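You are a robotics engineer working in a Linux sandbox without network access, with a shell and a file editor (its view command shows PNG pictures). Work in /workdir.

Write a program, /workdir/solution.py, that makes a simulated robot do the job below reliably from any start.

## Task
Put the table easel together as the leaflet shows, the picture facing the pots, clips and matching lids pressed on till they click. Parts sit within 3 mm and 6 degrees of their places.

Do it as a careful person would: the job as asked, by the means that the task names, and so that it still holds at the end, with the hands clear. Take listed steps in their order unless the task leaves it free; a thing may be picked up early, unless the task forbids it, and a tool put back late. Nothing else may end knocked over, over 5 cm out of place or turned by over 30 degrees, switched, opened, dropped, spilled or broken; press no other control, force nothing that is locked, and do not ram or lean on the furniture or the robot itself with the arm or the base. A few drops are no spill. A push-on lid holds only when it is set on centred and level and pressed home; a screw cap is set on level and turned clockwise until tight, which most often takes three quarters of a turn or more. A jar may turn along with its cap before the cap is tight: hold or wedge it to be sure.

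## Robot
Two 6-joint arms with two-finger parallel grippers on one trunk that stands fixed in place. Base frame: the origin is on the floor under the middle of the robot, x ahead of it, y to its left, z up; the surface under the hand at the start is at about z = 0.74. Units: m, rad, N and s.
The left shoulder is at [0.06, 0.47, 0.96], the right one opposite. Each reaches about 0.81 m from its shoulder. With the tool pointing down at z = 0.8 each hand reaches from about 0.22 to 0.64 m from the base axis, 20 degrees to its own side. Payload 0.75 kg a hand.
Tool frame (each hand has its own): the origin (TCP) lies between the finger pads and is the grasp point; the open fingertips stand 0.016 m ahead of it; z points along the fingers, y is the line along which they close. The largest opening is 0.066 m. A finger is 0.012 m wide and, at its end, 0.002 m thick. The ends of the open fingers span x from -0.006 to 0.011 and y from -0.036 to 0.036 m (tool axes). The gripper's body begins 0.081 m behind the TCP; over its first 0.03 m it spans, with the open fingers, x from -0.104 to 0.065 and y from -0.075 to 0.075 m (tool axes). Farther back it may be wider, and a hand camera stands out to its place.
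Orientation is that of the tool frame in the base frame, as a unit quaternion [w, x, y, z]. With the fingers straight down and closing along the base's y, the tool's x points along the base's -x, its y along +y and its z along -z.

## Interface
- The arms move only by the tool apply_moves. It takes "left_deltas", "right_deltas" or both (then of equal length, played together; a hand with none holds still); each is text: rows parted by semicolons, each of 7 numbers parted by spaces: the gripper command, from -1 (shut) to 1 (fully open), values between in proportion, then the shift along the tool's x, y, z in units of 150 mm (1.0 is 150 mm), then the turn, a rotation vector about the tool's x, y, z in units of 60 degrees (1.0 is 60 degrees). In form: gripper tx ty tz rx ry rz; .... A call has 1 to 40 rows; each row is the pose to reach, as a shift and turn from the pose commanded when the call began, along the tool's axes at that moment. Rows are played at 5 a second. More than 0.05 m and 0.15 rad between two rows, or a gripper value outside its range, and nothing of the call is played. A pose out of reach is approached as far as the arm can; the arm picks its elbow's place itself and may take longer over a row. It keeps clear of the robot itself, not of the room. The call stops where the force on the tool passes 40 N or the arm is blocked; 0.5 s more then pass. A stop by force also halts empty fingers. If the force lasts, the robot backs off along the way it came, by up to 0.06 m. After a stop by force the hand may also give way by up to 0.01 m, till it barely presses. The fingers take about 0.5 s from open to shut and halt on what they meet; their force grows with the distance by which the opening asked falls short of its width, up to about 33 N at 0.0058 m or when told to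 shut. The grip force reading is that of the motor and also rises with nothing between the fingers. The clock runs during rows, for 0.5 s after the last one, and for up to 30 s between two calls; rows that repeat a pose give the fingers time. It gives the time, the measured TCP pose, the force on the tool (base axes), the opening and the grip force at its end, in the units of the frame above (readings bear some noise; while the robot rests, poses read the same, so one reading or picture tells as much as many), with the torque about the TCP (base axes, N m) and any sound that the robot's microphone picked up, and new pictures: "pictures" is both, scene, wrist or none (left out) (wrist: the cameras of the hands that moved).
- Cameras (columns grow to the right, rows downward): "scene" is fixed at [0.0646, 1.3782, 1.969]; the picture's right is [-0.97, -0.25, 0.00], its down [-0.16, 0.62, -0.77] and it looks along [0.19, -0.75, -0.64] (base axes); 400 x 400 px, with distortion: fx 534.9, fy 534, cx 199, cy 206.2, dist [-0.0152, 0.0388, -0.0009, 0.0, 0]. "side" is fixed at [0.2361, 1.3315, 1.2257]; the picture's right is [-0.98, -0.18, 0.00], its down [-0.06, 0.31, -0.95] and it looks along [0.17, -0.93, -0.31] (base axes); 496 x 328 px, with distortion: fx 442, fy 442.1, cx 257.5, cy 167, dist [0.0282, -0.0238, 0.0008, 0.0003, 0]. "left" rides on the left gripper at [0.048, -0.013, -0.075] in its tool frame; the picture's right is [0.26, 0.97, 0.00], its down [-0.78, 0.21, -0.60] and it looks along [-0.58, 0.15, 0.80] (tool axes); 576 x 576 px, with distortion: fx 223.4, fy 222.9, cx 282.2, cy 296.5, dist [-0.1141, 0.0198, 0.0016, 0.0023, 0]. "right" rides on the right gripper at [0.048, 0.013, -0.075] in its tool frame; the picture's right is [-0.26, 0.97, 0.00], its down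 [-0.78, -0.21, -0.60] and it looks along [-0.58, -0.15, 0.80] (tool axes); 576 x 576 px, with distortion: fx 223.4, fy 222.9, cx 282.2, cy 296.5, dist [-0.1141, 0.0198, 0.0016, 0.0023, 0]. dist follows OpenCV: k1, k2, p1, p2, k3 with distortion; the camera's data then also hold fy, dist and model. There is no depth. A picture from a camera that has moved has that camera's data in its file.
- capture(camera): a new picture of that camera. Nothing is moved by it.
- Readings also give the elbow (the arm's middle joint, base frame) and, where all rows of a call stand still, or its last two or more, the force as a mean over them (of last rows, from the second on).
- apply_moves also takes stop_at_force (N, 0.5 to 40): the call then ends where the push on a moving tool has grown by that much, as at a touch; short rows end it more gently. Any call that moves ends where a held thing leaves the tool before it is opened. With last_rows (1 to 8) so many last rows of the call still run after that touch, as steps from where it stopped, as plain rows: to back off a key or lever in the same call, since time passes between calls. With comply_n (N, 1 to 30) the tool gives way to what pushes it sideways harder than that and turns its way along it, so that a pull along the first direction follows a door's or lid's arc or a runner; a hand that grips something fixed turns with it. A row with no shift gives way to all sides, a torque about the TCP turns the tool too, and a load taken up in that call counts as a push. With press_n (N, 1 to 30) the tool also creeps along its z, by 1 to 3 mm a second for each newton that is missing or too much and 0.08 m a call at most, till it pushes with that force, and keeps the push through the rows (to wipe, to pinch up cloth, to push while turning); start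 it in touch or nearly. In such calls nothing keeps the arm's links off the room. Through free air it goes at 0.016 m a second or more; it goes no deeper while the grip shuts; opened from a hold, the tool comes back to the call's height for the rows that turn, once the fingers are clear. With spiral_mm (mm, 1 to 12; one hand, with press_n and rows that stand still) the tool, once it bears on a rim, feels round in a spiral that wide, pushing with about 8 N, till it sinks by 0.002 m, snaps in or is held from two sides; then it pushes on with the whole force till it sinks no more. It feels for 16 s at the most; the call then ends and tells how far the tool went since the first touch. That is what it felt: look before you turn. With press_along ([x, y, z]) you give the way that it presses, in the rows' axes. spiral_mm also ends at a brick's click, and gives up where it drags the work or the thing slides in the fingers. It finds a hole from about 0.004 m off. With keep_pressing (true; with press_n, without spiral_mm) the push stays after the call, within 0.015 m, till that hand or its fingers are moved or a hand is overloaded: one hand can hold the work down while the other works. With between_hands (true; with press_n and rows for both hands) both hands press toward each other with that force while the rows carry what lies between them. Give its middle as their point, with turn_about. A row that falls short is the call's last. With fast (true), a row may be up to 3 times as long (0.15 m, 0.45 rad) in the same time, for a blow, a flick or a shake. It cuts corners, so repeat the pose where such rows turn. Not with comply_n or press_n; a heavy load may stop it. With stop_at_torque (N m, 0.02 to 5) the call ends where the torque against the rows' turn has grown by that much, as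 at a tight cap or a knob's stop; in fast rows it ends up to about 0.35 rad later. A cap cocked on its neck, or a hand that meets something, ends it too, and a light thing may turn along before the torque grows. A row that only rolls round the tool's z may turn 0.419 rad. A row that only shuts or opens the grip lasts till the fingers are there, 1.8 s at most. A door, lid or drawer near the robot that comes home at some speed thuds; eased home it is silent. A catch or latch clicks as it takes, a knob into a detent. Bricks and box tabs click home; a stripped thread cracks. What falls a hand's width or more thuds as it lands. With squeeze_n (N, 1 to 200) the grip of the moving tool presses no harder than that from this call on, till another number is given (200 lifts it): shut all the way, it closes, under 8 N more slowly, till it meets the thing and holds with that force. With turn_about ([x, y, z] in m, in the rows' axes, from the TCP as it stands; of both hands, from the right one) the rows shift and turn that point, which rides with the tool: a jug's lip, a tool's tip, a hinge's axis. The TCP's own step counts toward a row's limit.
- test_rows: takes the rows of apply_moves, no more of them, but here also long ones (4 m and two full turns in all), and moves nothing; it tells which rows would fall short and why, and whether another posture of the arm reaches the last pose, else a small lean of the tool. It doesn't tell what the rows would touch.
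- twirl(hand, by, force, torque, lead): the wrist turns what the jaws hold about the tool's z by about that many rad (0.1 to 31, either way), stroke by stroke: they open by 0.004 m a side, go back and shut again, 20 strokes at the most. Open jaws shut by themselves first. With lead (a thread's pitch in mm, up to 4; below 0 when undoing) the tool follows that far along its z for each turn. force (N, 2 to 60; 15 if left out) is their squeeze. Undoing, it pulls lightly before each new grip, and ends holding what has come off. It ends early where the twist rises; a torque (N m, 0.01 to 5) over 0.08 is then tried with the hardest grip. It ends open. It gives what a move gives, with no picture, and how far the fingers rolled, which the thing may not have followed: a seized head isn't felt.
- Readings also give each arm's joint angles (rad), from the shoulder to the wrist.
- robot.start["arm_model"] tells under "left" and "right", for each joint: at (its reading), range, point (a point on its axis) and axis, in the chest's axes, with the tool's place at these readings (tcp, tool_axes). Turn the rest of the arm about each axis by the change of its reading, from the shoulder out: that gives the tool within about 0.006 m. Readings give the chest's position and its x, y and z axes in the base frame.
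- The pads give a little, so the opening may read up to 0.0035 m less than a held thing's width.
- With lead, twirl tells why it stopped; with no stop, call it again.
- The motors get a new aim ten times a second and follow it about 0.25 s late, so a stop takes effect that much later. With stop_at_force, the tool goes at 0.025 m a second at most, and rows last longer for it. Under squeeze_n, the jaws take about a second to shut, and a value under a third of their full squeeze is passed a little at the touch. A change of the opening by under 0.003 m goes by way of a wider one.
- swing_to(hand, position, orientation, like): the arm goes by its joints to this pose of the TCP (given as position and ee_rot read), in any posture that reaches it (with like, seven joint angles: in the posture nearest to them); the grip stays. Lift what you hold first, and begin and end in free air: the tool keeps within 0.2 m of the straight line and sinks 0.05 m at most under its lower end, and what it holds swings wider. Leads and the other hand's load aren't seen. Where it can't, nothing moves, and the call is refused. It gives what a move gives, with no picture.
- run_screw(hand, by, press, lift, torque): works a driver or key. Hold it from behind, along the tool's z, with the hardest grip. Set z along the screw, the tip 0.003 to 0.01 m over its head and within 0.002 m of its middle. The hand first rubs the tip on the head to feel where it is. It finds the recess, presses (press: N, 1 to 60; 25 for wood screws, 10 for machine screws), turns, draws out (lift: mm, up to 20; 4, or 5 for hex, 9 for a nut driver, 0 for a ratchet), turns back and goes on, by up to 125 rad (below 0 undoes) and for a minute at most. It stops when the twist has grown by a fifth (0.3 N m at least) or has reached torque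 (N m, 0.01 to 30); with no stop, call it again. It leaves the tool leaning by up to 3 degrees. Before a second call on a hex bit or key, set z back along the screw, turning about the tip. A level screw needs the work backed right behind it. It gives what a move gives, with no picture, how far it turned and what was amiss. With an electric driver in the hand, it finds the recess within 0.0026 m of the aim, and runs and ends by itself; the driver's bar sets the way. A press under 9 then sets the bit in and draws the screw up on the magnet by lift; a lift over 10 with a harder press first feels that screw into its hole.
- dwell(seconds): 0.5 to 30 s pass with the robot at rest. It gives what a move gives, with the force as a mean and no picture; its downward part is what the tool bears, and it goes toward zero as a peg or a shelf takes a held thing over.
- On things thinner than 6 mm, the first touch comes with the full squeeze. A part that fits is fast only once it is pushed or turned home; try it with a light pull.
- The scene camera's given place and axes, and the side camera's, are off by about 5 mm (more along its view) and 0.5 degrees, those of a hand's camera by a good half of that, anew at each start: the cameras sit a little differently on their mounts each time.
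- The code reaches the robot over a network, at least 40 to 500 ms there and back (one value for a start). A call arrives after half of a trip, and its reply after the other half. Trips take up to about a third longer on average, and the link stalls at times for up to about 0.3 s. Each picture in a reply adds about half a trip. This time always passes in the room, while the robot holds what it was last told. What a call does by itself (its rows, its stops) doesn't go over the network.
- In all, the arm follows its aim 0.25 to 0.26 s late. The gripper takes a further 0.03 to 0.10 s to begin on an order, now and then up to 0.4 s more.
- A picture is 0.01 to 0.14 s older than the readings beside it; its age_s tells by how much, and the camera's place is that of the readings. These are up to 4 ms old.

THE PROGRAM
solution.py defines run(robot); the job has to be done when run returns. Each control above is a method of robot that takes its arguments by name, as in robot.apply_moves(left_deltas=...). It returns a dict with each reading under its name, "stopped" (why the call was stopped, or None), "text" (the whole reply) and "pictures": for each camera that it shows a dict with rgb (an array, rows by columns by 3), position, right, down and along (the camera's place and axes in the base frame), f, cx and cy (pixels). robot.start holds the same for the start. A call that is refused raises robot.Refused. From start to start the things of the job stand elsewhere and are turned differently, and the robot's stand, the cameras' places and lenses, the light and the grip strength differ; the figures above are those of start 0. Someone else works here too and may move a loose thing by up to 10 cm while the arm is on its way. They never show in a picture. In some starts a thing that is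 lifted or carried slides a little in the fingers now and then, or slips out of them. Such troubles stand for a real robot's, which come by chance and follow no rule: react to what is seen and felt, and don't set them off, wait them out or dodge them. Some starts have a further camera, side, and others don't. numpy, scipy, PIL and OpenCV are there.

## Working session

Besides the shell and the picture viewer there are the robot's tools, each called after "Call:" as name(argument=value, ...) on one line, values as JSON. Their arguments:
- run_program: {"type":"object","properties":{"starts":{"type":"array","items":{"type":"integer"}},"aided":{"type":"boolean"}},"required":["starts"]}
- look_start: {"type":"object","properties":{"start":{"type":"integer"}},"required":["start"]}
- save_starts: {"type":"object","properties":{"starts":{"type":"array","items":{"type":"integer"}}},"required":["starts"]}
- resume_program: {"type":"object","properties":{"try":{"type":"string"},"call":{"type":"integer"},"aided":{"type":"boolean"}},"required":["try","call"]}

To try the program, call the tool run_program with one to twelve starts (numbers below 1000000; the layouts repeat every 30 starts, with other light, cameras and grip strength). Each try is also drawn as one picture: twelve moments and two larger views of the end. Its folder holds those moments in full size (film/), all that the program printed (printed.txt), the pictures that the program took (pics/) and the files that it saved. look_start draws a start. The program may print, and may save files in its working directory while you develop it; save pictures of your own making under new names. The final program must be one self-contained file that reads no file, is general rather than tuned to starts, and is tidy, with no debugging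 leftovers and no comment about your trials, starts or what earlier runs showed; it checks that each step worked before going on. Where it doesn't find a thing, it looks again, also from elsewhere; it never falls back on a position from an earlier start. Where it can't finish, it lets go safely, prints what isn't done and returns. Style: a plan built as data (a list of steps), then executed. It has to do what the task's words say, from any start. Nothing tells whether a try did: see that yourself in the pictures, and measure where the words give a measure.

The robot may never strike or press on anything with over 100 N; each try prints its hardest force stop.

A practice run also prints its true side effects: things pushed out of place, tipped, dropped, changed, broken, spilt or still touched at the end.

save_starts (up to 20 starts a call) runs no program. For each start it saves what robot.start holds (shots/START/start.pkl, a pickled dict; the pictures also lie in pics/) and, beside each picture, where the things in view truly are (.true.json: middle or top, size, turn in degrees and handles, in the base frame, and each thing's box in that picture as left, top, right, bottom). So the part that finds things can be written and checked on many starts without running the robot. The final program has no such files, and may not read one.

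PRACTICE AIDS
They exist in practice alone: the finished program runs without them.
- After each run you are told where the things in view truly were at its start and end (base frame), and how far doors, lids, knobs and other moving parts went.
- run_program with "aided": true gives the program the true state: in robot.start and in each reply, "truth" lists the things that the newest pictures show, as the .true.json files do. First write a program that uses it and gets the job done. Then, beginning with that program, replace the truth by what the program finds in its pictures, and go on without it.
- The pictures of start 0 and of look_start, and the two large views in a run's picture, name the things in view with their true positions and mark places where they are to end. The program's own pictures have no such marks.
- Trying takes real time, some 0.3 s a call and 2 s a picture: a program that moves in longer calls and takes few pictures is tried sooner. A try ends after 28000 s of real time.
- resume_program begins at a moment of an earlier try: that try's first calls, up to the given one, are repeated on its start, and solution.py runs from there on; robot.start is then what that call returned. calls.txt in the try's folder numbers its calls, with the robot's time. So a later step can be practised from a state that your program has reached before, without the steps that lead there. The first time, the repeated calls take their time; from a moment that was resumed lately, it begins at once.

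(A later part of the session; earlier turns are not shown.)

```bash
cd /workdir && cat src/a_pose.py src/c_shape.py src/d_parts.py
```

```text
"""Puts the table easel together.

The hand cameras find every part by fitting its known shape to colours and edges. The arms are calibrated
against the easel's base, the base is turned to where both arms reach it, and each part is then picked up,
lined up over its place under both hand cameras, pressed home and checked.
"""
import copy
import itertools
from dataclasses import dataclass

import cv2
import numpy as np
from scipy.ndimage import gaussian_filter1d
from scipy.optimize import least_squares
from scipy.sparse import csr_matrix
from scipy.sparse.csgraph import dijkstra
from scipy.spatial import cKDTree
from scipy.spatial.distance import cdist
from scipy.spatial.transform import Rotation

MM = 1e-3
DEG = np.pi / 180
TABLE = 0.74
X, Y, Z = np.eye(3)
norm = np.linalg.norm
RANDOM = np.random.default_rng(0)


class Trouble(Exception):
    """A step did not go as planned."""


# ---------------------------------------------------------------- poses (4 x 4 matrices, single or stacked)

def pose(place=(0, 0, 0), turn=(0, 0, 0)):
    """The pose with this origin and rotation vector."""
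    place, turn = np.broadcast_arrays(np.asarray(place, float), np.asarray(turn, float))
    T = np.zeros(place.shape[:-1] + (4, 4))
    T[..., :3, :3] = Rotation.from_rotvec(turn.reshape(-1, 3).copy()).as_matrix().reshape(place.shape + (3,))
    T[..., :3, 3] = place
    T[..., 3, 3] = 1
    return T


def spin(axis, angle):
    return pose(turn=np.multiply.outer(angle, axis))


def frame(place, x, y, z):
    T = np.eye(4)
    u, _, v = np.linalg.svd(np.column_stack([x, y, z]))
    T[:3, :3], T[:3, 3] = u @ v, place
    return T


def inv(T):
    return np.linalg.inv(T)


def apply(T, points):
    return points @ np.swapaxes(T[..., :3, :3], -1, -2) + T[..., None, :3, 3]


def nudge(T, twist):
    """T shifted, and turned about its own origin, along the outer axes."""
    out = pose(turn=twist[..., 3:]) @ T
    out[..., :3, 3] = T[..., :3, 3] + twist[..., :3]
    return out


def shifted(T, by):
    return pose(by) @ T


def twist_to(A, B):
    """The twist that nudges A to B."""
    turn = Rotation.from_matrix(B[..., :3, :3] @ np.swapaxes(A[..., :3, :3], -1, -2)).as_rotvec()
    return np.concatenate([B[..., :3, 3] - A[..., :3, 3], turn], -1)


def apart(A, B):
    """Distance and angle between two poses."""
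    twist = twist_to(A, B)
    return norm(twist[..., :3], axis=-1), norm(twist[..., 3:], axis=-1)


def yaw_of(T):
    return np.arctan2(T[..., 1, 0], T[..., 0, 0])


def level(T):
    """The like pose, flat on the table."""
    return pose(np.r_[T[:2, 3], TABLE], Z * yaw_of(T))


def unit(v):
    return v / (norm(v, axis=-1, keepdims=True) + 1e-12)


def dot(a, b):
    return (a * b).sum(-1)


def spread(shift, turn):
    """Standard deviations of a pose, from mm and degrees (one number or three each)."""
    return np.r_[np.broadcast_to(shift, 3) * MM, np.broadcast_to(turn, 3) * DEG]


# ---------------------------------------------------------------- shapes

class Shape:
    """A rigid shape, as points along its edges (to match with pictures) and triangles (to tell what hides what).

    It is drawn in mm and kept in m."""
    SPACING = 2.5

    def __init__(self):
        self.edges, self.facets = [], []

    def edge(self, a, b, normal, other, convex=True):
        count = max(1, int(norm(b - a) / self.SPACING))
        for t in (np.arange(count) + 0.5) / count:
            self.edges.append(np.r_[(a + t * (b - a)) * MM, unit(b - a), normal, other, convex, norm(b - a) / count * MM])

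    def face(self, loop, normal, weight=1):
        """A fan of signed triangles, so that concave faces and holes need no cutting up."""
        fan = [(loop[0], b, c) for b, c in zip(loop[1:], loop[2:])]
        areas = np.array([np.cross(b - a, c - a) @ normal for a, b, c in fan])
        for (a, b, c), area in zip(fan, areas):
            if abs(area) > 1e-9:
                self.facets.append(np.r_[a * MM, b * MM, c * MM, normal, weight * np.sign(area * areas.sum())])

    def prism(self, outline, axis, low, high, pocket=False, top=None):
        """An outline drawn out along an axis, where it may taper to `top`; a pocket is cut into the face at `high`."""
        up = np.eye(3)[axis]
        lower = np.insert(np.array(outline, float), axis, low, axis=1)
        upper = np.insert(np.array(outline if top is None else top, float), axis, high, axis=1)
        after = np.roll(lower, -1, 0)
        walls = unit(np.cross(after - lower, upper - lower)) * np.sign(np.cross(lower, after).sum(0) @ up) * (-1 if pocket else 1)
        self.face(upper, up, -1 if pocket else 1)
        self.face(lower, up if pocket else -up)
        for i in range(len(lower)):
            self.face(np.array([lower[i - 1], lower[i], upper[i], upper[i - 1]]), walls[i - 1])
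            self.edge(upper[i - 1], upper[i], up, walls[i - 1])
            if not pocket:
                self.edge(lower[i - 1], lower[i], -up, walls[i - 1])
                self.edge(lower[i], upper[i], walls[i - 1], walls[i], (after[i] - lower[i]) @ walls[i - 1] < 0)
        return self

    def lathe(self, profile, count=32):
        """A closed profile of (radius, height), going up on the outside, turned about z."""
        profile = np.array(profile, float)
        ring = lambda r, z, shift=0: np.insert(circle(0, 0, r, count, shift), 2, z, axis=1)
        steps = unit(np.roll(profile, -1, 0) - profile)
        normals = [ring(dz, -dr, 0.5) for dr, dz in steps]
        for k, (radius, height) in enumerate(profile):
            here, there = ring(radius, height), ring(*profile[(k + 1) % len(profile)])
            convex = steps[k - 1, 0] * steps[k, 1] > steps[k - 1, 1] * steps[k, 0]
            for i in range(count):
                if radius > 0 or norm(there[i, :2]) > 0:
                    self.face(np.array([here[i - 1], here[i], there[i], there[i - 1]]), normals[k][i - 1])
                if radius > 0:
                    self.edge(here[i - 1], here[i], normals[k - 1][i - 1], normals[k][i - 1], convex)
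                if steps[k, 1] > 0.9 and radius > 0:
                    self.edge(here[i], there[i], normals[k][i - 1], normals[k][i])
        return self

    def paint(self, outline, axis, level, facing):
        """A border between two colours on a face."""
        loop = np.insert(np.array(outline, float), axis, level, axis=1)
        for i in range(len(loop)):
            self.edge(loop[i - 1], loop[i], facing * np.eye(3)[axis], facing * np.eye(3)[axis], False)
        return self

    def done(self):
        edges, facets = np.array(self.edges), np.array(self.facets)
        self.points, self.tangents, self.normals, self.others = np.split(edges[:, :12], 4, 1)
        self.convex, self.lengths = edges[:, 12] > 0, edges[:, 13]
        bend = dot(self.normals, self.others)
        self.sharp = (bend < 0.6) | (bend > 0.99999)
        self.ranks = np.arange(len(edges)) * 0.618034 % 1
        self.corners, self.facing, self.weights = facets[:, :9].reshape(-1, 3, 3), facets[:, 9:12], facets[:, 12]
        self.low, self.high = self.corners.min((0, 1)), self.corners.max((0, 1))
        self.middle, self.radius = (self.low + self.high) / 2, norm(self.high - self.low) / 2
        return self

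    def hides(self, eye, points):
        """Which points the shape hides from the eye (all in its own frame)."""
        rays = points - eye
        hidden = np.zeros(len(points), bool)
        near = norm(np.cross(unit(rays), self.middle - eye), axis=1) < self.radius
        if near.any():
            depth = dot(self.corners[:, 0] - eye, self.facing)
            front = depth < 0
            a, b, c = np.moveaxis(self.corners[front] - eye, 1, 0)
            rays = rays[near]
            sides = [rays @ np.cross(u, v).T > 0 for u, v in ((a, b), (b, c), (c, a))]
            before = (rays - unit(rays) * 0.7 * MM) @ self.facing[front].T < depth[front]
            hidden[near] = ((sides[0] == sides[1]) & (sides[1] == sides[2]) & before) @ self.weights[front] > 0.5
        return hidden


def circle(x, y, radius, count=24, shift=0):
    angles = (np.arange(count) + shift) * 2 * np.pi / count
    return np.c_[x + radius * np.cos(angles), y + radius * np.sin(angles)]


def rectangle(x0, x1, y0, y1):
    return [(x0, y0), (x1, y0), (x1, y1), (x0, y1)]


def notch(start, end, rim, floor, chamfer):
    """The corners of a notch whose mouth is chamfered, in the order from start to end."""
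    wide, deep = chamfer * np.sign(end - start), rim + chamfer * np.sign(floor - rim)
    return [(start - wide, rim), (start, deep), (start, floor), (end, floor), (end, deep), (end + wide, rim)]


# ---------------------------------------------------------------- the parts (drawn in mm)

def box(x0, x1, y0, y1, z0, z1, radius=0, tip=0):
    """A box, grown sideways by a radius and tipped about x: its pose, its half sizes and the radius."""
    low, high = np.array([x0, y0, z0]) * MM, np.array([x1, y1, z1]) * MM
    return pose((low + high) / 2, X * tip * DEG), (high - low) / 2, radius * MM


def grips(points, closing, width, angles=range(-90, 91, 10)):
    """Tool poses that pinch these points, from above and leaning to either side, each with the width between the pads."""
    ahead = frame((0, 0, 0), np.cross(closing, -Z), closing, -Z) if abs(closing[2]) < 0.5 else frame((0, 0, 0), X, Z, -Y)
    return [(pose(np.array(point) * MM) @ ahead @ spin(Y, angle * DEG) @ spin(Z, flip) @ pose(-PINCH), width * MM)
            for point in points for angle in angles for flip in (0, np.pi)]


class Kind:
    """What is known of a sort of thing: its shape, its colour, boxes that enclose it, and how it can lie and be held."""

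    def __init__(self, name, colour, shape, boxes, turns=1, lying=(), fitting=(), other=(), tilts=()):
        self.name, self.colour, self.shape, self.boxes = name, colour, shape.done(), boxes
        self.symmetries = spin(Z, np.arange(turns) * 2 * np.pi / turns)
        self.round = turns > 2
        # A thin thing can also be pinched askew: it tilts by an angle about some height, if the fingers gape so much more.
        tilted = [(turn @ pose(Z * z * MM, X * sign * angle * DEG) @ pose(-Z * z * MM), gape * MM)
                  for angle, z, gape in tilts for sign in (-1, 1) for turn in self.symmetries]
        self.variants = np.array([*self.symmetries, *[T for T, _ in tilted]])
        self.gapes = 2 * PLAY + np.array([0] * turns + [gape for _, gape in tilted])
        stances = [np.eye(4)] + [pose(turn=np.array(turn) * DEG) for turn in lying]
        self.stances = [shifted(T, Z * (TABLE - apply(T, shape.points)[:, 2].min())) for T in stances]
        self.grips = np.array([T for T, _ in [*fitting, *other]])
        self.widths = np.array([width for _, width in [*fitting, *other]])
        self.fitting = np.arange(len(self.grips)) < len(fitting)
        self.skin = shape.points[shape.ranks < shape.lengths / (12 * MM)]


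def finger_section(sign, width, x0, x1, y0, y1):
    return rectangle(x0, x1, sign * (width / MM / 2 + y0), sign * (width / MM / 2 + y1))


def finger(sign, width):
    """The corners of a finger's blade and of its root, in the tool's frame."""
    layer = lambda z, *bounds: np.insert(finger_section(sign, width, *bounds), 2, z, axis=1) * MM
    return (np.vstack([layer(16, *BLADE_TIP), layer(-40, *BLADE_ROOT)]), np.vstack([layer(z, -28, 25, 6.5, 27.5) for z in (-39, -70)]))


def fingertips_shape():
    shape = Shape()
    for sign in (-1, 1):
        shape.prism(finger_section(sign, OPEN, *BLADE_ROOT), 2, -40, 16, top=finger_section(sign, OPEN, *BLADE_TIP))
    shape.edges = [edge for edge in shape.edges if edge[2] > -26 * MM]
    return shape


OPEN = 0.066
PLAY = 0.006  # the least gap between an open finger and the thing
BLADE_TIP, BLADE_ROOT = (-2, 7.7, 0, 1.65), (-22.8, 18.8, 5.7, 26.5)
FINGERTIPS = Kind('fingertips', None, fingertips_shape(), [])
FINGERTIPS.shape.sharp[:] = False
PINCH = np.array([2.8, 0, 11]) * MM
WELLS, PAINTS = (-75, 0, 75), ('yellow', 'red', 'brown')
SLOPE = 15 * DEG
ALL_ROUND = range(-180, 180, 15)


def base_shape():
    shape = Shape().prism(rectangle(-130, 130, -102.5, 102.5), 2, 0, 20)
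    for x in (-90, 90):
        shape.prism(rectangle(x - 5, x + 5, 12, 72.6), 2, 6, 20, pocket=True)
    for x in WELLS:
        shape.prism(circle(x, -67.5, 21), 2, 6, 20, pocket=True).paint(circle(x, -67.5, 29), 2, 20, 1)
    return shape


def side_shape():
    tab = [(-16.5, 13), (-16.5, 3), (-13.5, 0), (40.4, 0), (43.4, 3), (43.4, 13)]
    top = [(63.5, 13), (50.3, 153), *notch(35.5, 25.4, 153, 140.8, 2), (4.3, 153)]
    foot = [(-26.6, 36.8), *notch(-37.5, -47.6, 36.8, 24.7, 2), (-63.5, 36.8), (-63.5, 13)]
    return Shape().prism(tab + top + foot, 0, -4.5, 4.5)


def rail_shape():
    bottom = [(-110, 0), *notch(-95.1, -84.9, 0, 10, 2), *notch(84.9, 95.1, 0, 10, 2), (110, 0)]
    return Shape().prism(bottom + [(110, 34), (-110, 34)], 1, -4.5, 4.5)


def picture_shape():
    top = [(105, 148), *notch(76, 44.3, 148, 143, 1.8), *notch(-44.3, -76, 148, 143, 1.8), (-105, 148)]
    shape = Shape().prism([(-105, 0), (105, 0)] + top, 1, -3, 3)
    for outline in rectangle(-97.5, 97.5, 9.5, 138.1), circle(-35, 84, 11.5), circle(39, 71.1, 9.1):
        shape.paint(outline, 1, -3, -1)
    return shape


def rest_shape():
    bar = [(-75, 10), (75, 10), (75, 26), *[p for y in (52, 0, -52) for p in notch(y + 5, y - 5, 26, 14, 0.1)], (-75, 26)]
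    return Shape().prism(rectangle(-75, 75, -75, 75), 2, 0, 10).prism(bar, 0, -70, -50).prism(bar, 0, 50, 70)


BASE = Kind('base', 'bright', base_shape(), [box(-130, 130, -102.5, 102.5, 0, 20)],
            fitting=grips([(-37.5, -67.5, 16), (37.5, -67.5, 16)], X, 33, range(-40, 41, 10)),
            other=grips([(-116, 42, 16), (116, 42, 16)], X, 35, range(-40, 41, 10)))
SIDE = Kind('side', 'green', side_shape(),
            [box(-4.5, 4.5, -63.5, 63.5, 13, 37), box(-4.5, 4.5, -16.5, 43.4, 0, 13), box(-4.5, 4.5, 4, 57, 37, 153),
             box(-4.5, 4.5, -11, 21, 31, 151, tip=-15), box(-4.5, 4.5, 40, 58, 14, 152, tip=5.4)],
            lying=[(0, 90, 0), (0, -90, 0)],
            fitting=grips([(0, 13.5, z) for z in (50, 75, 100, 120)], X, 9),
            other=grips([(0, 45, 60), (0, 35, 115), (0, -5, 35)], X, 9, ALL_ROUND)
            + grips([(0, 25, 130)], Y, 53, ALL_ROUND) + grips([(0, -30, 25)], Z, 24, ALL_ROUND))
RAIL = Kind('rail', 'orange', rail_shape(), [box(-110, 110, -4.5, 4.5, 0, 34)], 2, lying=[(90, 0, 0)],
            fitting=grips([(x, 0, 20) for x in (0, 20, 40, 60)], Y, 9) + grips([(x, 2.5, 17) for x in (0, 30)], Z, 34, ALL_ROUND),
            other=grips([(80, 0, 24), (100, 0, 24)], Y, 9) + grips([(65, 2.5, 17)], Z, 34, ALL_ROUND),
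            tilts=[(18, 20, 8), (30, 22, 12), (45, 25, 16)])
PICTURE = Kind('picture', 'pale', picture_shape(), [box(-105, 105, -3, 3, 0, 148)], lying=[(-90, 0, 0), (90, 0, 0)],
               fitting=grips([(x, 0, 132) for x in (-88, -30, 0, 30, 88)], Y, 6),
               other=grips([(-85, 0, 100), (85, 0, 100)], Y, 6, range(-120, 121, 15)) + grips([(0, 0, 140)], Y, 6, range(-60, 61, 15)),
               tilts=[(9, 6, 44), (19, 70, 48), (28, 95, 48)])
CLIP = Kind('clip', 'grey', Shape().prism([(-9, 0), *notch(-3.4, 3.4, 0, 16, 2.3), (9, 0), (9, 30), (-9, 30)], 0, -15, 15),
            [box(-15, 15, -9, 9, 0, 30)], 2, lying=[(90, 0, 0), (0, 90, 0), (180, 0, 0)],
            fitting=grips([(0, 0, 20)], Y, 18),
            other=grips([(0, 0, 15)], Y, 18, ALL_ROUND) + grips([(0, 0, 20)], X, 30, ALL_ROUND) + grips([(0, 0, 15)], Z, 30, ALL_ROUND))
POT_SHAPE = Shape().lathe([(0, 0), (18, 0), (20, 2), (20, 35.3), (17.7, 35.3), (17.7, 44), (15, 44), (15, 37), (0, 37)])
LID_SHAPE = Shape().lathe([(18.5, 0), (22, 0), (22, 12.6), (7.2, 12.6), (7.2, 9), (18.5, 9)])
POTS = {colour: Kind(colour + ' pot', colour, POT_SHAPE, [box(0, 0, 0, 0, 0, 44, 20)], 24, lying=[(90, 0, 0)],
                     fitting=grips([(0, 0, 25)], Y, 40, range(0, 61, 5)) + grips([(0, 0, 32)], Y, 40, (48, 51, 54)),
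                     other=grips([(0, 0, 18)], Y, 40, ALL_ROUND))
        for colour in PAINTS}
LIDS = {colour: Kind(colour + ' lid', colour, LID_SHAPE, [box(0, 0, 0, 0, 0, 12.6, 22)], 24,
                     fitting=grips([(0, 0, 8.5)], Y, 44, range(0, 61, 5)), other=grips([(0, 0, 6.3)], Y, 44, ALL_ROUND))
        for colour in PAINTS}
BLOCK = Kind('slotted block', 'brown', Shape().prism(rectangle(-70, 70, -57.5, 57.5), 2, 0, 30), [box(-70, 70, -57.5, 57.5, 0, 30)], 2)
REST = Kind('slotted rest', 'brown', rest_shape(), [box(-75, 75, -75, 75, 0, 14), box(-70, -50, -75, 75, 0, 26), box(50, 70, -75, 75, 0, 26)], 2)
LEAFLET = Kind('leaflet', 'pale', Shape().prism([(-96.5, 0), (-95.5, 0), (45, 265), (44, 265)], 0, -210, 210),
               [box(-210, 210, -29, -22, -18, 283, tip=-28), box(-210, 210, -90, 97, 0, 12), box(-210, 210, 0, 97, 0, 170)])


class Thing:
    """A thing on the table. Its pose is kept relative to what carries it: a hand, the base, or nothing."""

    def __init__(self, kind, T):
        self.kind, self.carrier, self.relative = kind, None, T

    @property
    def T(self):
        return self.relative if self.carrier is None else self.carrier.T @ self.relative

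    @T.setter
    def T(self, T):
        self.relative = T if self.carrier is None else inv(self.carrier.T) @ T

    @property
    def middle(self):
        return apply(self.T, self.kind.shape.middle)[0]

    def ride(self, carrier):
        T, self.carrier = self.T, carrier
        self.T = T

    def boxes(self, T=None):
        T = self.T if T is None else T
        return [(T @ place, half, radius) for place, half, radius in self.kind.boxes]


# ---------------------------------------------------------------- distances

TABLE_TOP = box(-2000, 2000, -2000, 2000, 0, TABLE / MM)
TRUNK = [box(-200, 178, -600, 600, 780, 842), box(60, 60, 470, 470, 830, 1000, 85), box(60, 60, -470, -470, 830, 1000, 85)]


def distances(points, solid):
    """Signed distances of points from a box."""
    T, half, radius = solid
    over = abs((points - T[:3, 3]) @ T[:3, :3]) - half
    x, y, z = over[..., 0], over[..., 1], over[..., 2]
    flat = np.hypot(np.maximum(x, 0), np.maximum(y, 0)) + np.minimum(np.maximum(x, y), 0) - radius
    return np.hypot(np.maximum(flat, 0), np.maximum(z, 0)) + np.minimum(np.maximum(flat, z), 0)


def clearance(centres, radii, boxes, enough=0.04):
    """For each set of balls, the least distance to any box, up to `enough`."""
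    least = np.full(len(centres), enough)
    if len(centres):
        low, high = centres.min(1) - np.max(radii) - enough, centres.max(1) + np.max(radii) + enough
        for solid in boxes:
            middle, extent = solid[0][:3, 3], abs(solid[0][:3, :3]) @ solid[1] + solid[2]
            near = ((low < middle + extent) & (high > middle - extent)).all(1) & (least > -0.02)
            if near.any():
                least[near] = np.minimum(least[near], (distances(centres[near], solid) - radii).min(1))
    return least


def hand_balls(width):
    """Balls (centre and radius) that fill the gripper, in the tool's frame, for one opening or several."""
    depth = np.array([0, 0.07, 0.15, 0.25, 0.37, 0.5, 0.65, 0.82, 1])[:, None]
    tips, roots = rectangle(-2, 7.7, 0, 1.7) + [(2.8, 0)], rectangle(-23, 21, 5.7, 26.5) + [(0, 5.7)]
    blade = np.vstack([np.r_[tip, 16, 0] + depth * np.r_[np.subtract(root, tip), -56, 0] for tip, root in zip(tips, roots)])
    jaw = np.vstack([blade, [(x, 17, z, 12) for x in (-19, -2, 15) for z in (-48, -66)]]) * MM
    jaw = jaw + np.multiply.outer(width, [[0, 0.5, 0, 0]])
    body = [(x, y, -92, 14) for x in (-8, 8) for y in range(-60, 61, 20)] + [(x, y, -104, 15) for x in (-22, 20) for y in (-18, 18)]
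    body += [(x, y, z, 0) for x in (-21, -7, 7, 21) for y in (-75, 75) for z in (-78, -102)] + [(50, y, -93, 19) for y in (-14, 14)]
    body += [(x, y, z, 25) for x, z in ((-92, -116), (-70, -110)) for y in (-8, 8)]
    body += [(-46, 0, -120, 18), (0, 0, -130, 42), (0, 0, -170, 36), (0, 0, -205, 40)]
    return np.concatenate([jaw, jaw * [1, -1, 1, 1], np.broadcast_to(np.array(body) * MM, jaw.shape[:-2] + (len(body), 4))], -2)
```

```bash
cd /workdir && cat src/e_view.py src/f_match.py src/f_seek.py
```

```text
# ---------------------------------------------------------------- pictures

TABLE_BLUE = np.array([130, 152, 178])
COLOURS = {  # hue (degrees), saturation and brightness, each from and to, in a light that makes the table TABLE_BLUE
    'blue': ((195, 255), (0.1, 0.5), (-0.8, 1)),
    'green': ((97, 135), (0.3, 3), (-3, 0.3)),
    'yellow': ((70, 100), (0.3, 5), (-1.2, 1)),
    'orange': ((25, 66), (0.5, 4), (-1.3, 1)),
    'red': ((-15, 20), (0.3, 4), (-1.5, 1)),
    'brown': ((10, 60), (0.07, 0.8), (-1.6, 0)),
    'grey': ((170, 290), (0, 0.3), (-3, -0.45)),
    'dark': ((0, 360), (0, 0.4), (-4, -0.45)),
    'pale': ((10, 100), (0, 3), (-0.9, 1)),
    'bright': ((25, 100), (0, 0.7), (0, 1))}


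def named_likeness(colour, levels):
    red, green, blue = np.moveaxis(levels, -1, 0)
    hues, saturations, brightnesses = COLOURS[colour]
    saturation, hue = np.hypot(red - green, green - blue), np.arctan2(green - blue, red - green) / DEG
    brightness = np.maximum(np.maximum(red, green), blue) - np.log(TABLE_BLUE[2], dtype=np.float32)
    off_hue = np.maximum(abs((hue - sum(hues) / 2 + 180) % 360 - 180) - (hues[1] - hues[0]) / 2, 0) * DEG
    beyond = lambda value, low, high: value - np.clip(value, low, high)
    return np.exp(-(off_hue * saturation / (0.03 + 0.06 * saturation)) ** 2 - (beyond(saturation, *saturations) / 0.07) ** 2
                  - (beyond(brightness, *brightnesses) / 0.12) ** 2)


class View:
    """A picture with its camera's lens and pose."""

    def __init__(self, picture):
        self.rgb, self.T, self.blue = np.ascontiguousarray(picture['rgb']), np.eye(4), TABLE_BLUE
        self.focal = np.array([picture['f'], picture.get('fy', picture['f'])])
        self.centre = np.array([picture['cx'], picture['cy']]) - 0.7
        self.lens = np.array(picture['dist'], float)
        self.size = np.array(self.rgb.shape[1::-1])
        self.free = np.ones(self.rgb.shape[:2], np.uint8)

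    def project(self, points, T=None):
        """Pixels of points; those behind the camera or far to its side land outside the picture."""
        T = self.T if T is None else T
        local = (points - T[:3, 3]) @ T[:3, :3]
        depth = np.maximum(local[..., 2], np.hypot(local[..., 0], local[..., 1]) / 2.5 + 1e-9)
        x, y = local[..., 0] / depth, local[..., 1] / depth
        k1, k2, p1, p2, k3 = self.lens
        r = x * x + y * y
        gain = 1 + r * (k1 + r * (k2 + r * k3))
        bent = [x * gain + 2 * p1 * x * y + p2 * (r + 2 * x * x), y * gain + p1 * (r + 2 * y * y) + 2 * p2 * x * y]
        return np.stack(bent, -1) * self.focal + self.centre

    def shows(self, pixels, border=4):
        inside = ((pixels > border) & (pixels < self.size - 1 - border)).all(-1)
        column, row = np.moveaxis(np.where(inside[..., None], pixels + 0.5, 0).astype(int), -1, 0)
        return inside & (self.free[row, column] > 0)

    def colours(self, points):
        """The colours at those points that the picture shows, and which these are."""
        pixels = self.project(points)
        shown = self.shows(pixels)
        column, row = (pixels[shown] + 0.5).astype(int).T
        return self.rgb[row, column], shown

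    def likeness(self, colour, rgb):
        """How much colours of this picture are like a named one, from 0 to 1; overexposed ones may be brighter than they read."""
        levels = np.log((np.maximum(rgb, 0, dtype=np.float32) + 4) * (TABLE_BLUE / (self.blue + 4)).astype(np.float32))
        likeness, clipped = named_likeness(colour, levels), (rgb > 249).any(-1)
        for more in ((0.3, 0.3, 0), (0.45, 0.15, 0), (0.15, 0.1, 0)):
            likeness[clipped] = np.maximum(likeness[clipped], named_likeness(colour, levels[clipped] + (rgb[clipped] > 249) * more))
        return likeness

    def outline(self, shape, T, blockers=(), spacing=4):
        """The visible edge points of a shape: their numbers, pixels, normals in the picture, and which lie on its rim."""
        eye = apply(inv(T), self.T[:3, 3])[0]
        sight = eye - shape.points
        front, other = dot(shape.normals, sight) > 0, dot(shape.others, sight) > 0
        rim = (front != other) & shape.convex
        length = shape.lengths * norm(np.cross(shape.tangents, sight), axis=1) / dot(sight, sight) * self.focal[0]
        chosen = np.flatnonzero((rim | front & other & shape.sharp) & (shape.ranks < length / spacing))
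        chosen = chosen[self.shows(self.project(apply(T, shape.points[chosen])))]
        for body, place in [(shape, T), *blockers]:
            local = apply(inv(place), np.vstack([self.T[:3, 3], apply(T, shape.points[chosen])]))
            chosen = chosen[~body.hides(local[0], local[1:])]
        points = shape.points[chosen]
        pixels = self.project(apply(T, points))
        along = unit(self.project(apply(T, points + shape.tangents[chosen] * 1e-5)) - pixels)
        normals = along[:, ::-1] * [1, -1]
        outward = np.cross(shape.tangents[chosen], sight[chosen])
        outward *= np.sign(dot(outward, shape.normals[chosen] + shape.others[chosen]))[:, None]
        normals[dot(normals, self.project(apply(T, points + outward * 1e-4)) - pixels) < 0] *= -1
        past = points + unit(outward) * norm(sight[chosen], axis=1)[:, None] / self.focal[0]
        return chosen, pixels, normals, rim[chosen] & ~shape.hides(eye, eye + 3 * (past - eye))

    def peaks(self, colour, pixels, normals, rim, reach):
        """Edges along each normal, per half pixel: their exact offsets, and from 0 to 1 how well they suit a thing of this colour."""
        steps = np.arange(-np.ceil(reach) - 2, np.ceil(reach) + 2.1, 0.5)
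        lines, across = pixels[:, None] + normals[:, None] * steps[:, None], normals[:, None, ::-1] * [1, -1]
        profiles = sum(cv2.remap(self.rgb, (lines + k * across).astype(np.float32), None, cv2.INTER_CUBIC,
                                 borderMode=cv2.BORDER_REPLICATE).astype(np.float32) for k in (-1, 0, 1)) / 3
        slope = norm(gaussian_filter1d(profiles, 1.3, axis=1, order=1), axis=2)[:, 3:-3] * 2
        before, here, after = slope[:, :-2], slope[:, 1:-1], slope[:, 2:]
        exact = steps[4:-4] + np.clip(0.25 * (before - after) / np.minimum(before - 2 * here + after, -1e-6), -0.3, 0.3)
        strength = ((here >= before) & (here > after) & (here > 3)) * here ** 2 / (here ** 2 + 45)
        if colour not in (None, 'pale', 'bright'):
            likeness = self.likeness('dark' if colour == 'grey' else colour, profiles)
            inside, outside = np.maximum(likeness[:, :-8], likeness[:, 2:-6]), likeness[:, 8:]
            strength *= 0.25 + 0.75 * np.where(rim[:, None], inside * (1 - 0.4 * outside), np.maximum(inside, outside))
        return exact, strength

    def hide(self, points):
        """Takes the hull of these points out of what the picture shows."""
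        pixels = self.project(points[(points - self.T[:3, 3]) @ self.T[:3, 2] > 0])
        if len(pixels) > 2:
            hull = cv2.convexHull(pixels.astype(np.int32))
            cv2.polylines(cv2.fillConvexPoly(self.free, hull, 0), [hull], True, 0, 9)

    def hide_balls(self, centres, radii):
        ranges = norm(centres - self.T[:3, 3], axis=1)
        ahead = (centres - self.T[:3, 3]) @ self.T[:3, 2] > 0.4 * ranges
        for pixel, radius in zip(self.project(centres[ahead]), (radii / ranges)[ahead] * self.focal[0]):
            cv2.circle(self.free, pixel.astype(int).tolist(), int(1.15 * radius) + 2, 0, -1)


# ---------------------------------------------------------------- fitting shapes to pictures

def edge_points(view, kind, T, blockers, origin):
    """A thing's edge points in a picture, without those that could be mixed up with a parallel edge close by: their
    pixels and normals, which lie on its rim, and how far each moves along its normal per twist about an origin."""
    index, pixels, normals, rim = view.outline(kind.shape, T, blockers)
    i, j = cKDTree(pixels).query_pairs(4.5, output_type='ndarray').T
    gap = abs(dot(pixels[i] - pixels[j], normals[i]))
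    close = (gap > 0.5) & (gap < 2.8) & (abs(dot(normals[i], normals[j])) > 0.95)
    keep = rim | ~np.isin(np.arange(len(index)), np.r_[i[close], j[close]])
    points, pixels, normals = apply(T, kind.shape.points[index[keep]]), pixels[keep], normals[keep]
    slope = np.stack([dot(view.project(points + axis * 1e-6) - pixels, normals) * 1e6 for axis in np.eye(3)], 1)
    return pixels, normals, rim[keep], np.hstack([slope, np.cross(points - origin, slope)])


def search(slopes, exact, strength, sd, count=240):
    """The twist under which most edge points meet an edge of the picture.

    Many guesses each pair one point after another with an edge, taking next a point that they are still unsure
    of; now and then the guesses that fit all points best replace the others."""
    reach = (strength.shape[1] - 1) / 4
    twists, covariances = np.zeros((count, 6)), np.tile(np.diag(sd ** 2), (count, 1, 1))
    each, points = np.arange(count), np.arange(len(slopes))
    for blur in (5, 3.5, 2.5, 2):
        for _ in range(5):
            offered = RANDOM.integers(len(slopes), size=(count, 7))
            pulls = slopes[offered] @ covariances
            variances = dot(pulls, slopes[offered]) + 1.2
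            best = each, variances.argmax(1)
            point, pull, variance = offered[best], pulls[best], variances[best][:, None]
            surprise = exact[point] - dot(slopes[point], twists)[:, None]
            odds = np.cumsum(strength[point] ** 2 * np.exp(-surprise ** 2 / variance / 2), 1)
            drawn = (odds < RANDOM.random((count, 1)) * (odds[:, -1:] + 0.08)).sum(1)
            gain = pull / variance * (drawn < odds.shape[1])[:, None]
            twists += gain * surprise[each, np.minimum(drawn, odds.shape[1] - 1)][:, None]
            covariances -= gain[:, :, None] * pull[:, None]
        table = np.pad(strength, ((0, 0), (12, 12)))
        table = np.max([np.roll(table, k, 1) * np.exp(-(k / blur) ** 2) for k in range(-6, 7)], 0)
        columns = np.clip(np.rint((twists @ slopes.T + reach) * 2 + 12).astype(int), 0, table.shape[1] - 1)
        merit = table[points, columns].mean(1) - 0.004 * ((twists / sd) ** 2).sum(1)
        keep = np.argsort(-merit)[each % (count // 5)]
        twists, covariances = twists[keep], covariances[keep]
    return twists[0]


def match(views, parts, sd, blockers=(), pivot=None):
    """The motion that brings the edges of some parts (kind and pose) onto those of the pictures.

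    It is sought within a few standard deviations, which hold in the pivot's frame, or else about the first part's origin."""
    start = pivot = pose(parts[0][1][:3, 3]) if pivot is None else pivot
    for scale in (1, 0.4, 0.16):
        motion = pivot @ inv(start)
        bodies = [(kind.shape, motion @ T) for kind, T in parts]
        seen = [(view, kind, edge_points(view, kind, motion @ T, [*blockers, *bodies[:k], *bodies[k + 1:]], pivot[:3, 3]))
                for view in views for k, (kind, T) in enumerate(parts)]
        slopes = np.vstack([points[3] for *_, points in seen]) @ np.kron(np.eye(2), pivot[:3, :3])
        if len(slopes) < 10:
            break
        reach = min(2.2 * np.percentile(norm(slopes * sd * scale, axis=1), 80), 40) + 2
        if scale == 1 or reach > 5:
            peaks = [view.peaks(kind.colour, *points[:3], reach) for view, kind, points in seen if len(points[0])]
            pivot = pivot @ nudge(np.eye(4), search(slopes, *np.hstack(peaks), sd * scale))
    return pivot @ inv(start)


class Sighting:
    """A thing fitted to one picture from a pose that is nearly right: how well it fits, and what that tells about its pose."""

    def __init__(self, view, kind, T, sd, blockers=()):
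        self.view, self.camera, self.T, self.quality, self.count = view, view.T, T, 0, 0
        for reach in (2.5, 1.6):
            pixels, normals, rim, slopes = edge_points(view, kind, self.T, blockers, self.T[:3, 3])
            if len(pixels) < 10:
                return
            exact, strength = view.peaks(kind.colour, pixels, normals, rim, reach)
            nearest = np.arange(len(pixels)), (strength * np.exp(-(exact / reach) ** 2)).argmax(1)
            offsets, strength, twist = exact[nearest], strength[nearest], np.zeros(6)
            for _ in range(4):
                weights = strength / (1 + ((offsets - slopes @ twist) * 3 / reach) ** 2)
                information, pull = slopes.T * weights @ slopes, slopes.T * weights @ offsets
                twist = np.linalg.solve(information + np.diag(sd ** -2), pull + twist_to(self.T, T) / sd ** 2)
            self.T = nudge(self.T, twist)
        self.count = len(pixels)
        self.quality = np.mean(np.minimum(strength * 2, 1) * np.exp(-((offsets - slopes @ twist) / 1.1) ** 2))
        self.covariance = np.linalg.inv(information + np.diag(spread(100, 100) ** -2))
        self.best = self.covariance @ (pull - information @ twist)
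        self.weigh(spread(0.05, 0.02))

    def weigh(self, slack):
        """Prepares `misfit` for a camera whose pose is unsure by so much."""
        lever = np.eye(6)
        lever[:3, 3:] = np.cross(self.T[:3, 3] - self.camera[:3, 3], np.eye(3))
        self.root = np.linalg.inv(np.linalg.cholesky(self.covariance + lever * slack ** 2 @ lever.T))
        return self

    def misfit(self, camera, T):
        """How far the picture disagrees with the camera and the thing being at these poses, in standard deviations."""
        return self.root @ (twist_to(self.T, self.camera @ inv(camera) @ T) - self.best)


def adjust(spreads, misfits):
    """The corrections, each about as large as its spread, under which the misfits are least."""
    sd = np.array(spreads)
    fit = least_squares(lambda x: np.concatenate([x, *misfits(x.reshape(sd.shape) * sd)]), np.zeros(sd.size),
                        loss='soft_l1', f_scale=2, ftol=1e-3, max_nfev=15, x_scale=10)
    return fit.x.reshape(sd.shape) * sd


def locate(views, kind, T, sd, blockers=()):
    """The pose near T that fits several pictures best, its quality from 0 to 1, and how many edge points tell so."""
    found = match(views, [(kind, T)], sd, blockers) @ T
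    slack = spread(1, 0.2)
    sightings = [Sighting(view, kind, found, np.minimum(sd, spread(1.5, 1)), blockers) for view in views]
    sightings = [sighting.weigh(slack) for sighting in sightings if sighting.count]
    if not sightings:
        return T, 0, 0
    counts = np.array([sighting.count for sighting in sightings])
    quality = np.average([sighting.quality for sighting in sightings], weights=np.sqrt(counts))
    twist, = adjust([sd], lambda x: [sighting.misfit(sighting.camera, nudge(T, x[0])) for sighting in sightings])
    return nudge(T, twist), quality, counts.sum()


# ---------------------------------------------------------------- finding things anywhere on the table

CELL = 5 * MM
GRID = np.stack(np.meshgrid(np.arange(0.1, 1.1, CELL), np.arange(-0.8, 0.8, CELL), [TABLE], indexing='ij'), -1)[:, :, 0]
LEVELS = np.array([6, 16, 28, 40, 70, 110]) * MM


def cells_under(points):
    return tuple(np.moveaxis(np.clip(np.rint((points - GRID[0, 0])[..., :2] / CELL).astype(int), 0, np.subtract(GRID.shape[:2], 1)), -1, 0))


def blockers_of(things):
    return [(thing.kind.shape, thing.T) for thing in things]


def clearest(views, kind, T, blockers, most=4):
    """Those few views that show most of a thing."""
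    counts = np.array([len(view.outline(kind.shape, T, blockers)[0]) for view in views])
    return [views[k] for k in np.argsort(-counts)[:most] if counts[k] >= max(10, counts.max() / 4)]


def collide(one, other):
    """Whether two things would be in each other; parts may sit in slots and wells."""
    slotted = {one.kind, other.kind} & {BASE, BLOCK, REST} or one.carrier or other.carrier
    return clearance(apply(one.T, one.kind.skin)[None], 0, other.boxes())[0] < (-0.018 if slotted else -0.004)


def painted(views, colour, T, points, facing):
    """How much these points on a face have this colour, in the views that see that face."""
    views = [view for view in views if (view.T[:3, 3] - apply(T, points)[0]) @ T[:3, :3] @ facing > 0]
    return np.concatenate([[0], *[view.likeness(colour, view.colours(apply(T, points))[0]) for view in views]]).mean()


def front_shown(views, kind, T):
    return painted(views, 'yellow', T, np.insert(circle(-35, 84, 19), 1, -3, axis=1) * MM, -Y) if kind is PICTURE else 0


class Evidence:
    """Maps of an area of the table, at several heights, of how well the pictures agree on a colour."""

    def __init__(self, views, known=(), area=np.ones(GRID.shape[:2], bool)):
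        self.views, self.known, self.area, self.samples = views, list(known), area, {}

    def sample(self, view, level, pale):
        """Cells that a view shows at a height with the table behind them (for pale things, the bare table), and their colours."""
        if (view, level, pale) not in self.samples:
            cells, eye = np.flatnonzero(self.area), view.T[:3, 3]
            points = GRID.reshape(-1, 3)[cells] + Z * level
            landing = eye + (points - eye) * (eye[2] - TABLE) / max(eye[2] - TABLE - level, 0.01)
            keep = np.flatnonzero(self.area[cells_under(landing)] & view.shows(view.project(points)))
            for thing in self.known:
                if pale or thing.kind.shape.high[2] > 0.1:
                    local = apply(inv(thing.T), np.vstack([eye, (landing if pale else points)[keep]]))
                    keep = keep[~thing.kind.shape.hides(local[0], local[1:])]
            self.samples[view, level, pale] = cells[keep].astype(np.int32), view.colours(points[keep])[0]
        return self.samples[view, level, pale]

    def of(self, colour, level):
        total, weight = np.zeros(self.area.size), np.full(self.area.size, 0.2)
        for view in self.views:
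            cells, rgb = self.sample(view, level, colour == 'pale')
            rays = view.T[:3, 3] - GRID.reshape(-1, 3)[cells] - Z * level
            worth = abs(rays[:, 2]) / (0.2 + norm(rays, axis=1)) ** 2
            total[cells] += worth * view.likeness(colour, rgb)
            weight[cells] += worth
        agreed = (total / weight).reshape(self.area.shape).astype(np.float32)
        for solid in [solid for thing in self.known for solid in thing.boxes()]:
            agreed[distances(GRID + Z * level, solid) < 4 * MM] = 0
        return agreed

    def table(self):
        """The cells that belong to the table."""
        blue = cv2.morphologyEx((self.of('blue', 0) > 0.5).astype(np.uint8), cv2.MORPH_OPEN, np.ones((5, 5)))
        _, labels, sizes, _ = cv2.connectedComponentsWithStats(blue)
        cells = np.argwhere(blue * (sizes[labels, cv2.CC_STAT_AREA] > 1500))
        if not len(cells):
            raise Trouble('the table is not in view')
        corners = cv2.boxPoints(cv2.minAreaRect(cells[:, ::-1].astype(np.int32)))
        return cv2.erode(cv2.fillConvexPoly(np.zeros_like(blue), np.rint(corners).astype(np.int32), 1), np.ones((5, 5))) > 0

    def guesses(self, kind):
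        """The poses at which a thing's colour fills its outline and stops there, each after its score, best first."""
        reach = np.arange(-int(kind.shape.radius / CELL) - 5, int(kind.shape.radius / CELL) + 6) * CELL
        patch = np.stack(np.meshgrid(reach, reach, [TABLE], indexing='ij'), -1)[:, :, 0]
        found = []
        for lying, stance in enumerate(kind.stances):
            height = 0.02 if kind is LEAFLET else apply(stance, kind.skin)[:, 2].max() - TABLE
            levels = {LEVELS[abs(LEVELS - share * height).argmin()] for share in (0.35, 0.75)}
            maps = {level: self.of(kind.colour, level) for level in levels}
            turns = 1 if lying else len(kind.symmetries)
            poses = spin(Z, np.arange(0, 360 / turns, 15 if turns > 2 else 10) * DEG) @ stance
            poses = shifted(poses, -apply(poses, kind.shape.middle)[:, 0] * [1, 1, 0])
            scores = np.zeros((len(poses), *GRID.shape[:2]), np.float32)
            for (score, T), level in itertools.product(zip(scores, poses), levels):
                gap = np.min([distances(patch + Z * min(level, height), solid) for solid in Thing(kind, T).boxes()], 0)
                inside, around = gap < 2.5 * MM, (gap > 10 * MM) & (gap < 24 * MM)
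                score += cv2.filter2D(maps[level], -1, inside / inside.sum() - 0.8 * around / around.sum()) / len(levels)
            best = scores.max(0)
            for i, j in np.argwhere((best == cv2.dilate(best, np.ones((7, 7)))) & (best > 0.12)):
                T = shifted(poses[scores[:, i, j].argmax()], GRID[i, j] * [1, 1, 0])
                found.append((best[i, j] - 0.06 * bool(lying), T))
        if kind is PICTURE:
            rests = [thing.T for thing in self.known if thing.kind is REST] or [T for _, T in self.guesses(REST)[:1]]
            found += [(0.7, T @ spin(Z, turn * np.pi / 2) @ pose((0, 0.052, 0.004))) for T in rests for turn in range(4)]
        return sorted(found, key=lambda guess: -guess[0])

    def find(self, kind, riders=(), tries=9):
        """A thing of this kind that is not known yet, or None. Riders are things that stand on it."""
        results = []
        for score, guess in self.guesses(kind)[:tries]:
            for T in ways_round(kind, guess):
                T, sd = self.seated(kind, T)
                blockers = blockers_of(self.known) + [(rider.kind.shape, T @ rider.relative) for rider in riders]
                views = clearest(self.views, kind, T, blockers)
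                if views:
                    T, quality, count = locate(views, kind, T, sd, blockers)
                    T, quality, count = locate(views, kind, T, sd / 2, blockers) if 0.4 < quality < 0.8 else (T, quality, count)
                    if quality > 0.48 and not any(collide(Thing(kind, T), thing) for thing in self.known):
                        likely = 0.3 * score + 0.15 * front_shown(views, kind, T) - 0.08 * (T[2, 2] < -0.7)
                        results.append((quality - 3 / count + likely, len(results), T))
            if results and max(results)[0] > 0.95:
                break
        if results and max(results)[0] > 0.68:
            self.known.append(Thing(kind, max(results)[2]))
            self.known[-1].quality = sorted(r[0] for r in results)[::-1]  # DEV
            return self.known[-1]

    def seated(self, kind, T):
        """A guess lifted onto what may bear it, and how unsure it is."""
        if kind in (SIDE, PICTURE, RAIL):
            return shifted(T, Z * 0.01), spread([*(8 + 14 * abs(T[:2, 0]) * (kind is not SIDE)), 8], [4, 4, 6])
        if kind in (LEAFLET, BASE):
            return T, spread([15, 15, 2], [0.5, 0.5, 5])
        middle = apply(T, kind.shape.middle)[0]
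        floors = [apply(thing.T, thing.kind.skin)[:, 2].max() for thing in self.known if thing.kind in (BASE, BLOCK, REST)
                  and distances(np.r_[middle[:2], TABLE + 0.005], thing.boxes()[0]) < 0]
        return (shifted(T, Z * (max(floors) - TABLE)), spread(7, [5, 5, 10])) if floors else (T, spread([6, 6, 1.5], [0.7, 0.7, 10]))


def ways_round(kind, T):
    """The poses of a thing that fill the same outline as T."""
    about_middle = lambda turn: T @ pose(kind.shape.middle) @ turn @ pose(-kind.shape.middle)
    if kind is RAIL and abs(T[2, 2]) > 0.7:
        return [T, about_middle(spin(X, np.pi))]
    if kind.round and abs(T[2, 2]) > 0.7:
        return [T, about_middle(spin(X, np.pi))] if kind in LIDS.values() else [T]
    return [T, about_middle(spin(T[2, :3], np.pi / (2 if kind in (CLIP, BLOCK, REST) else 1)))]
```

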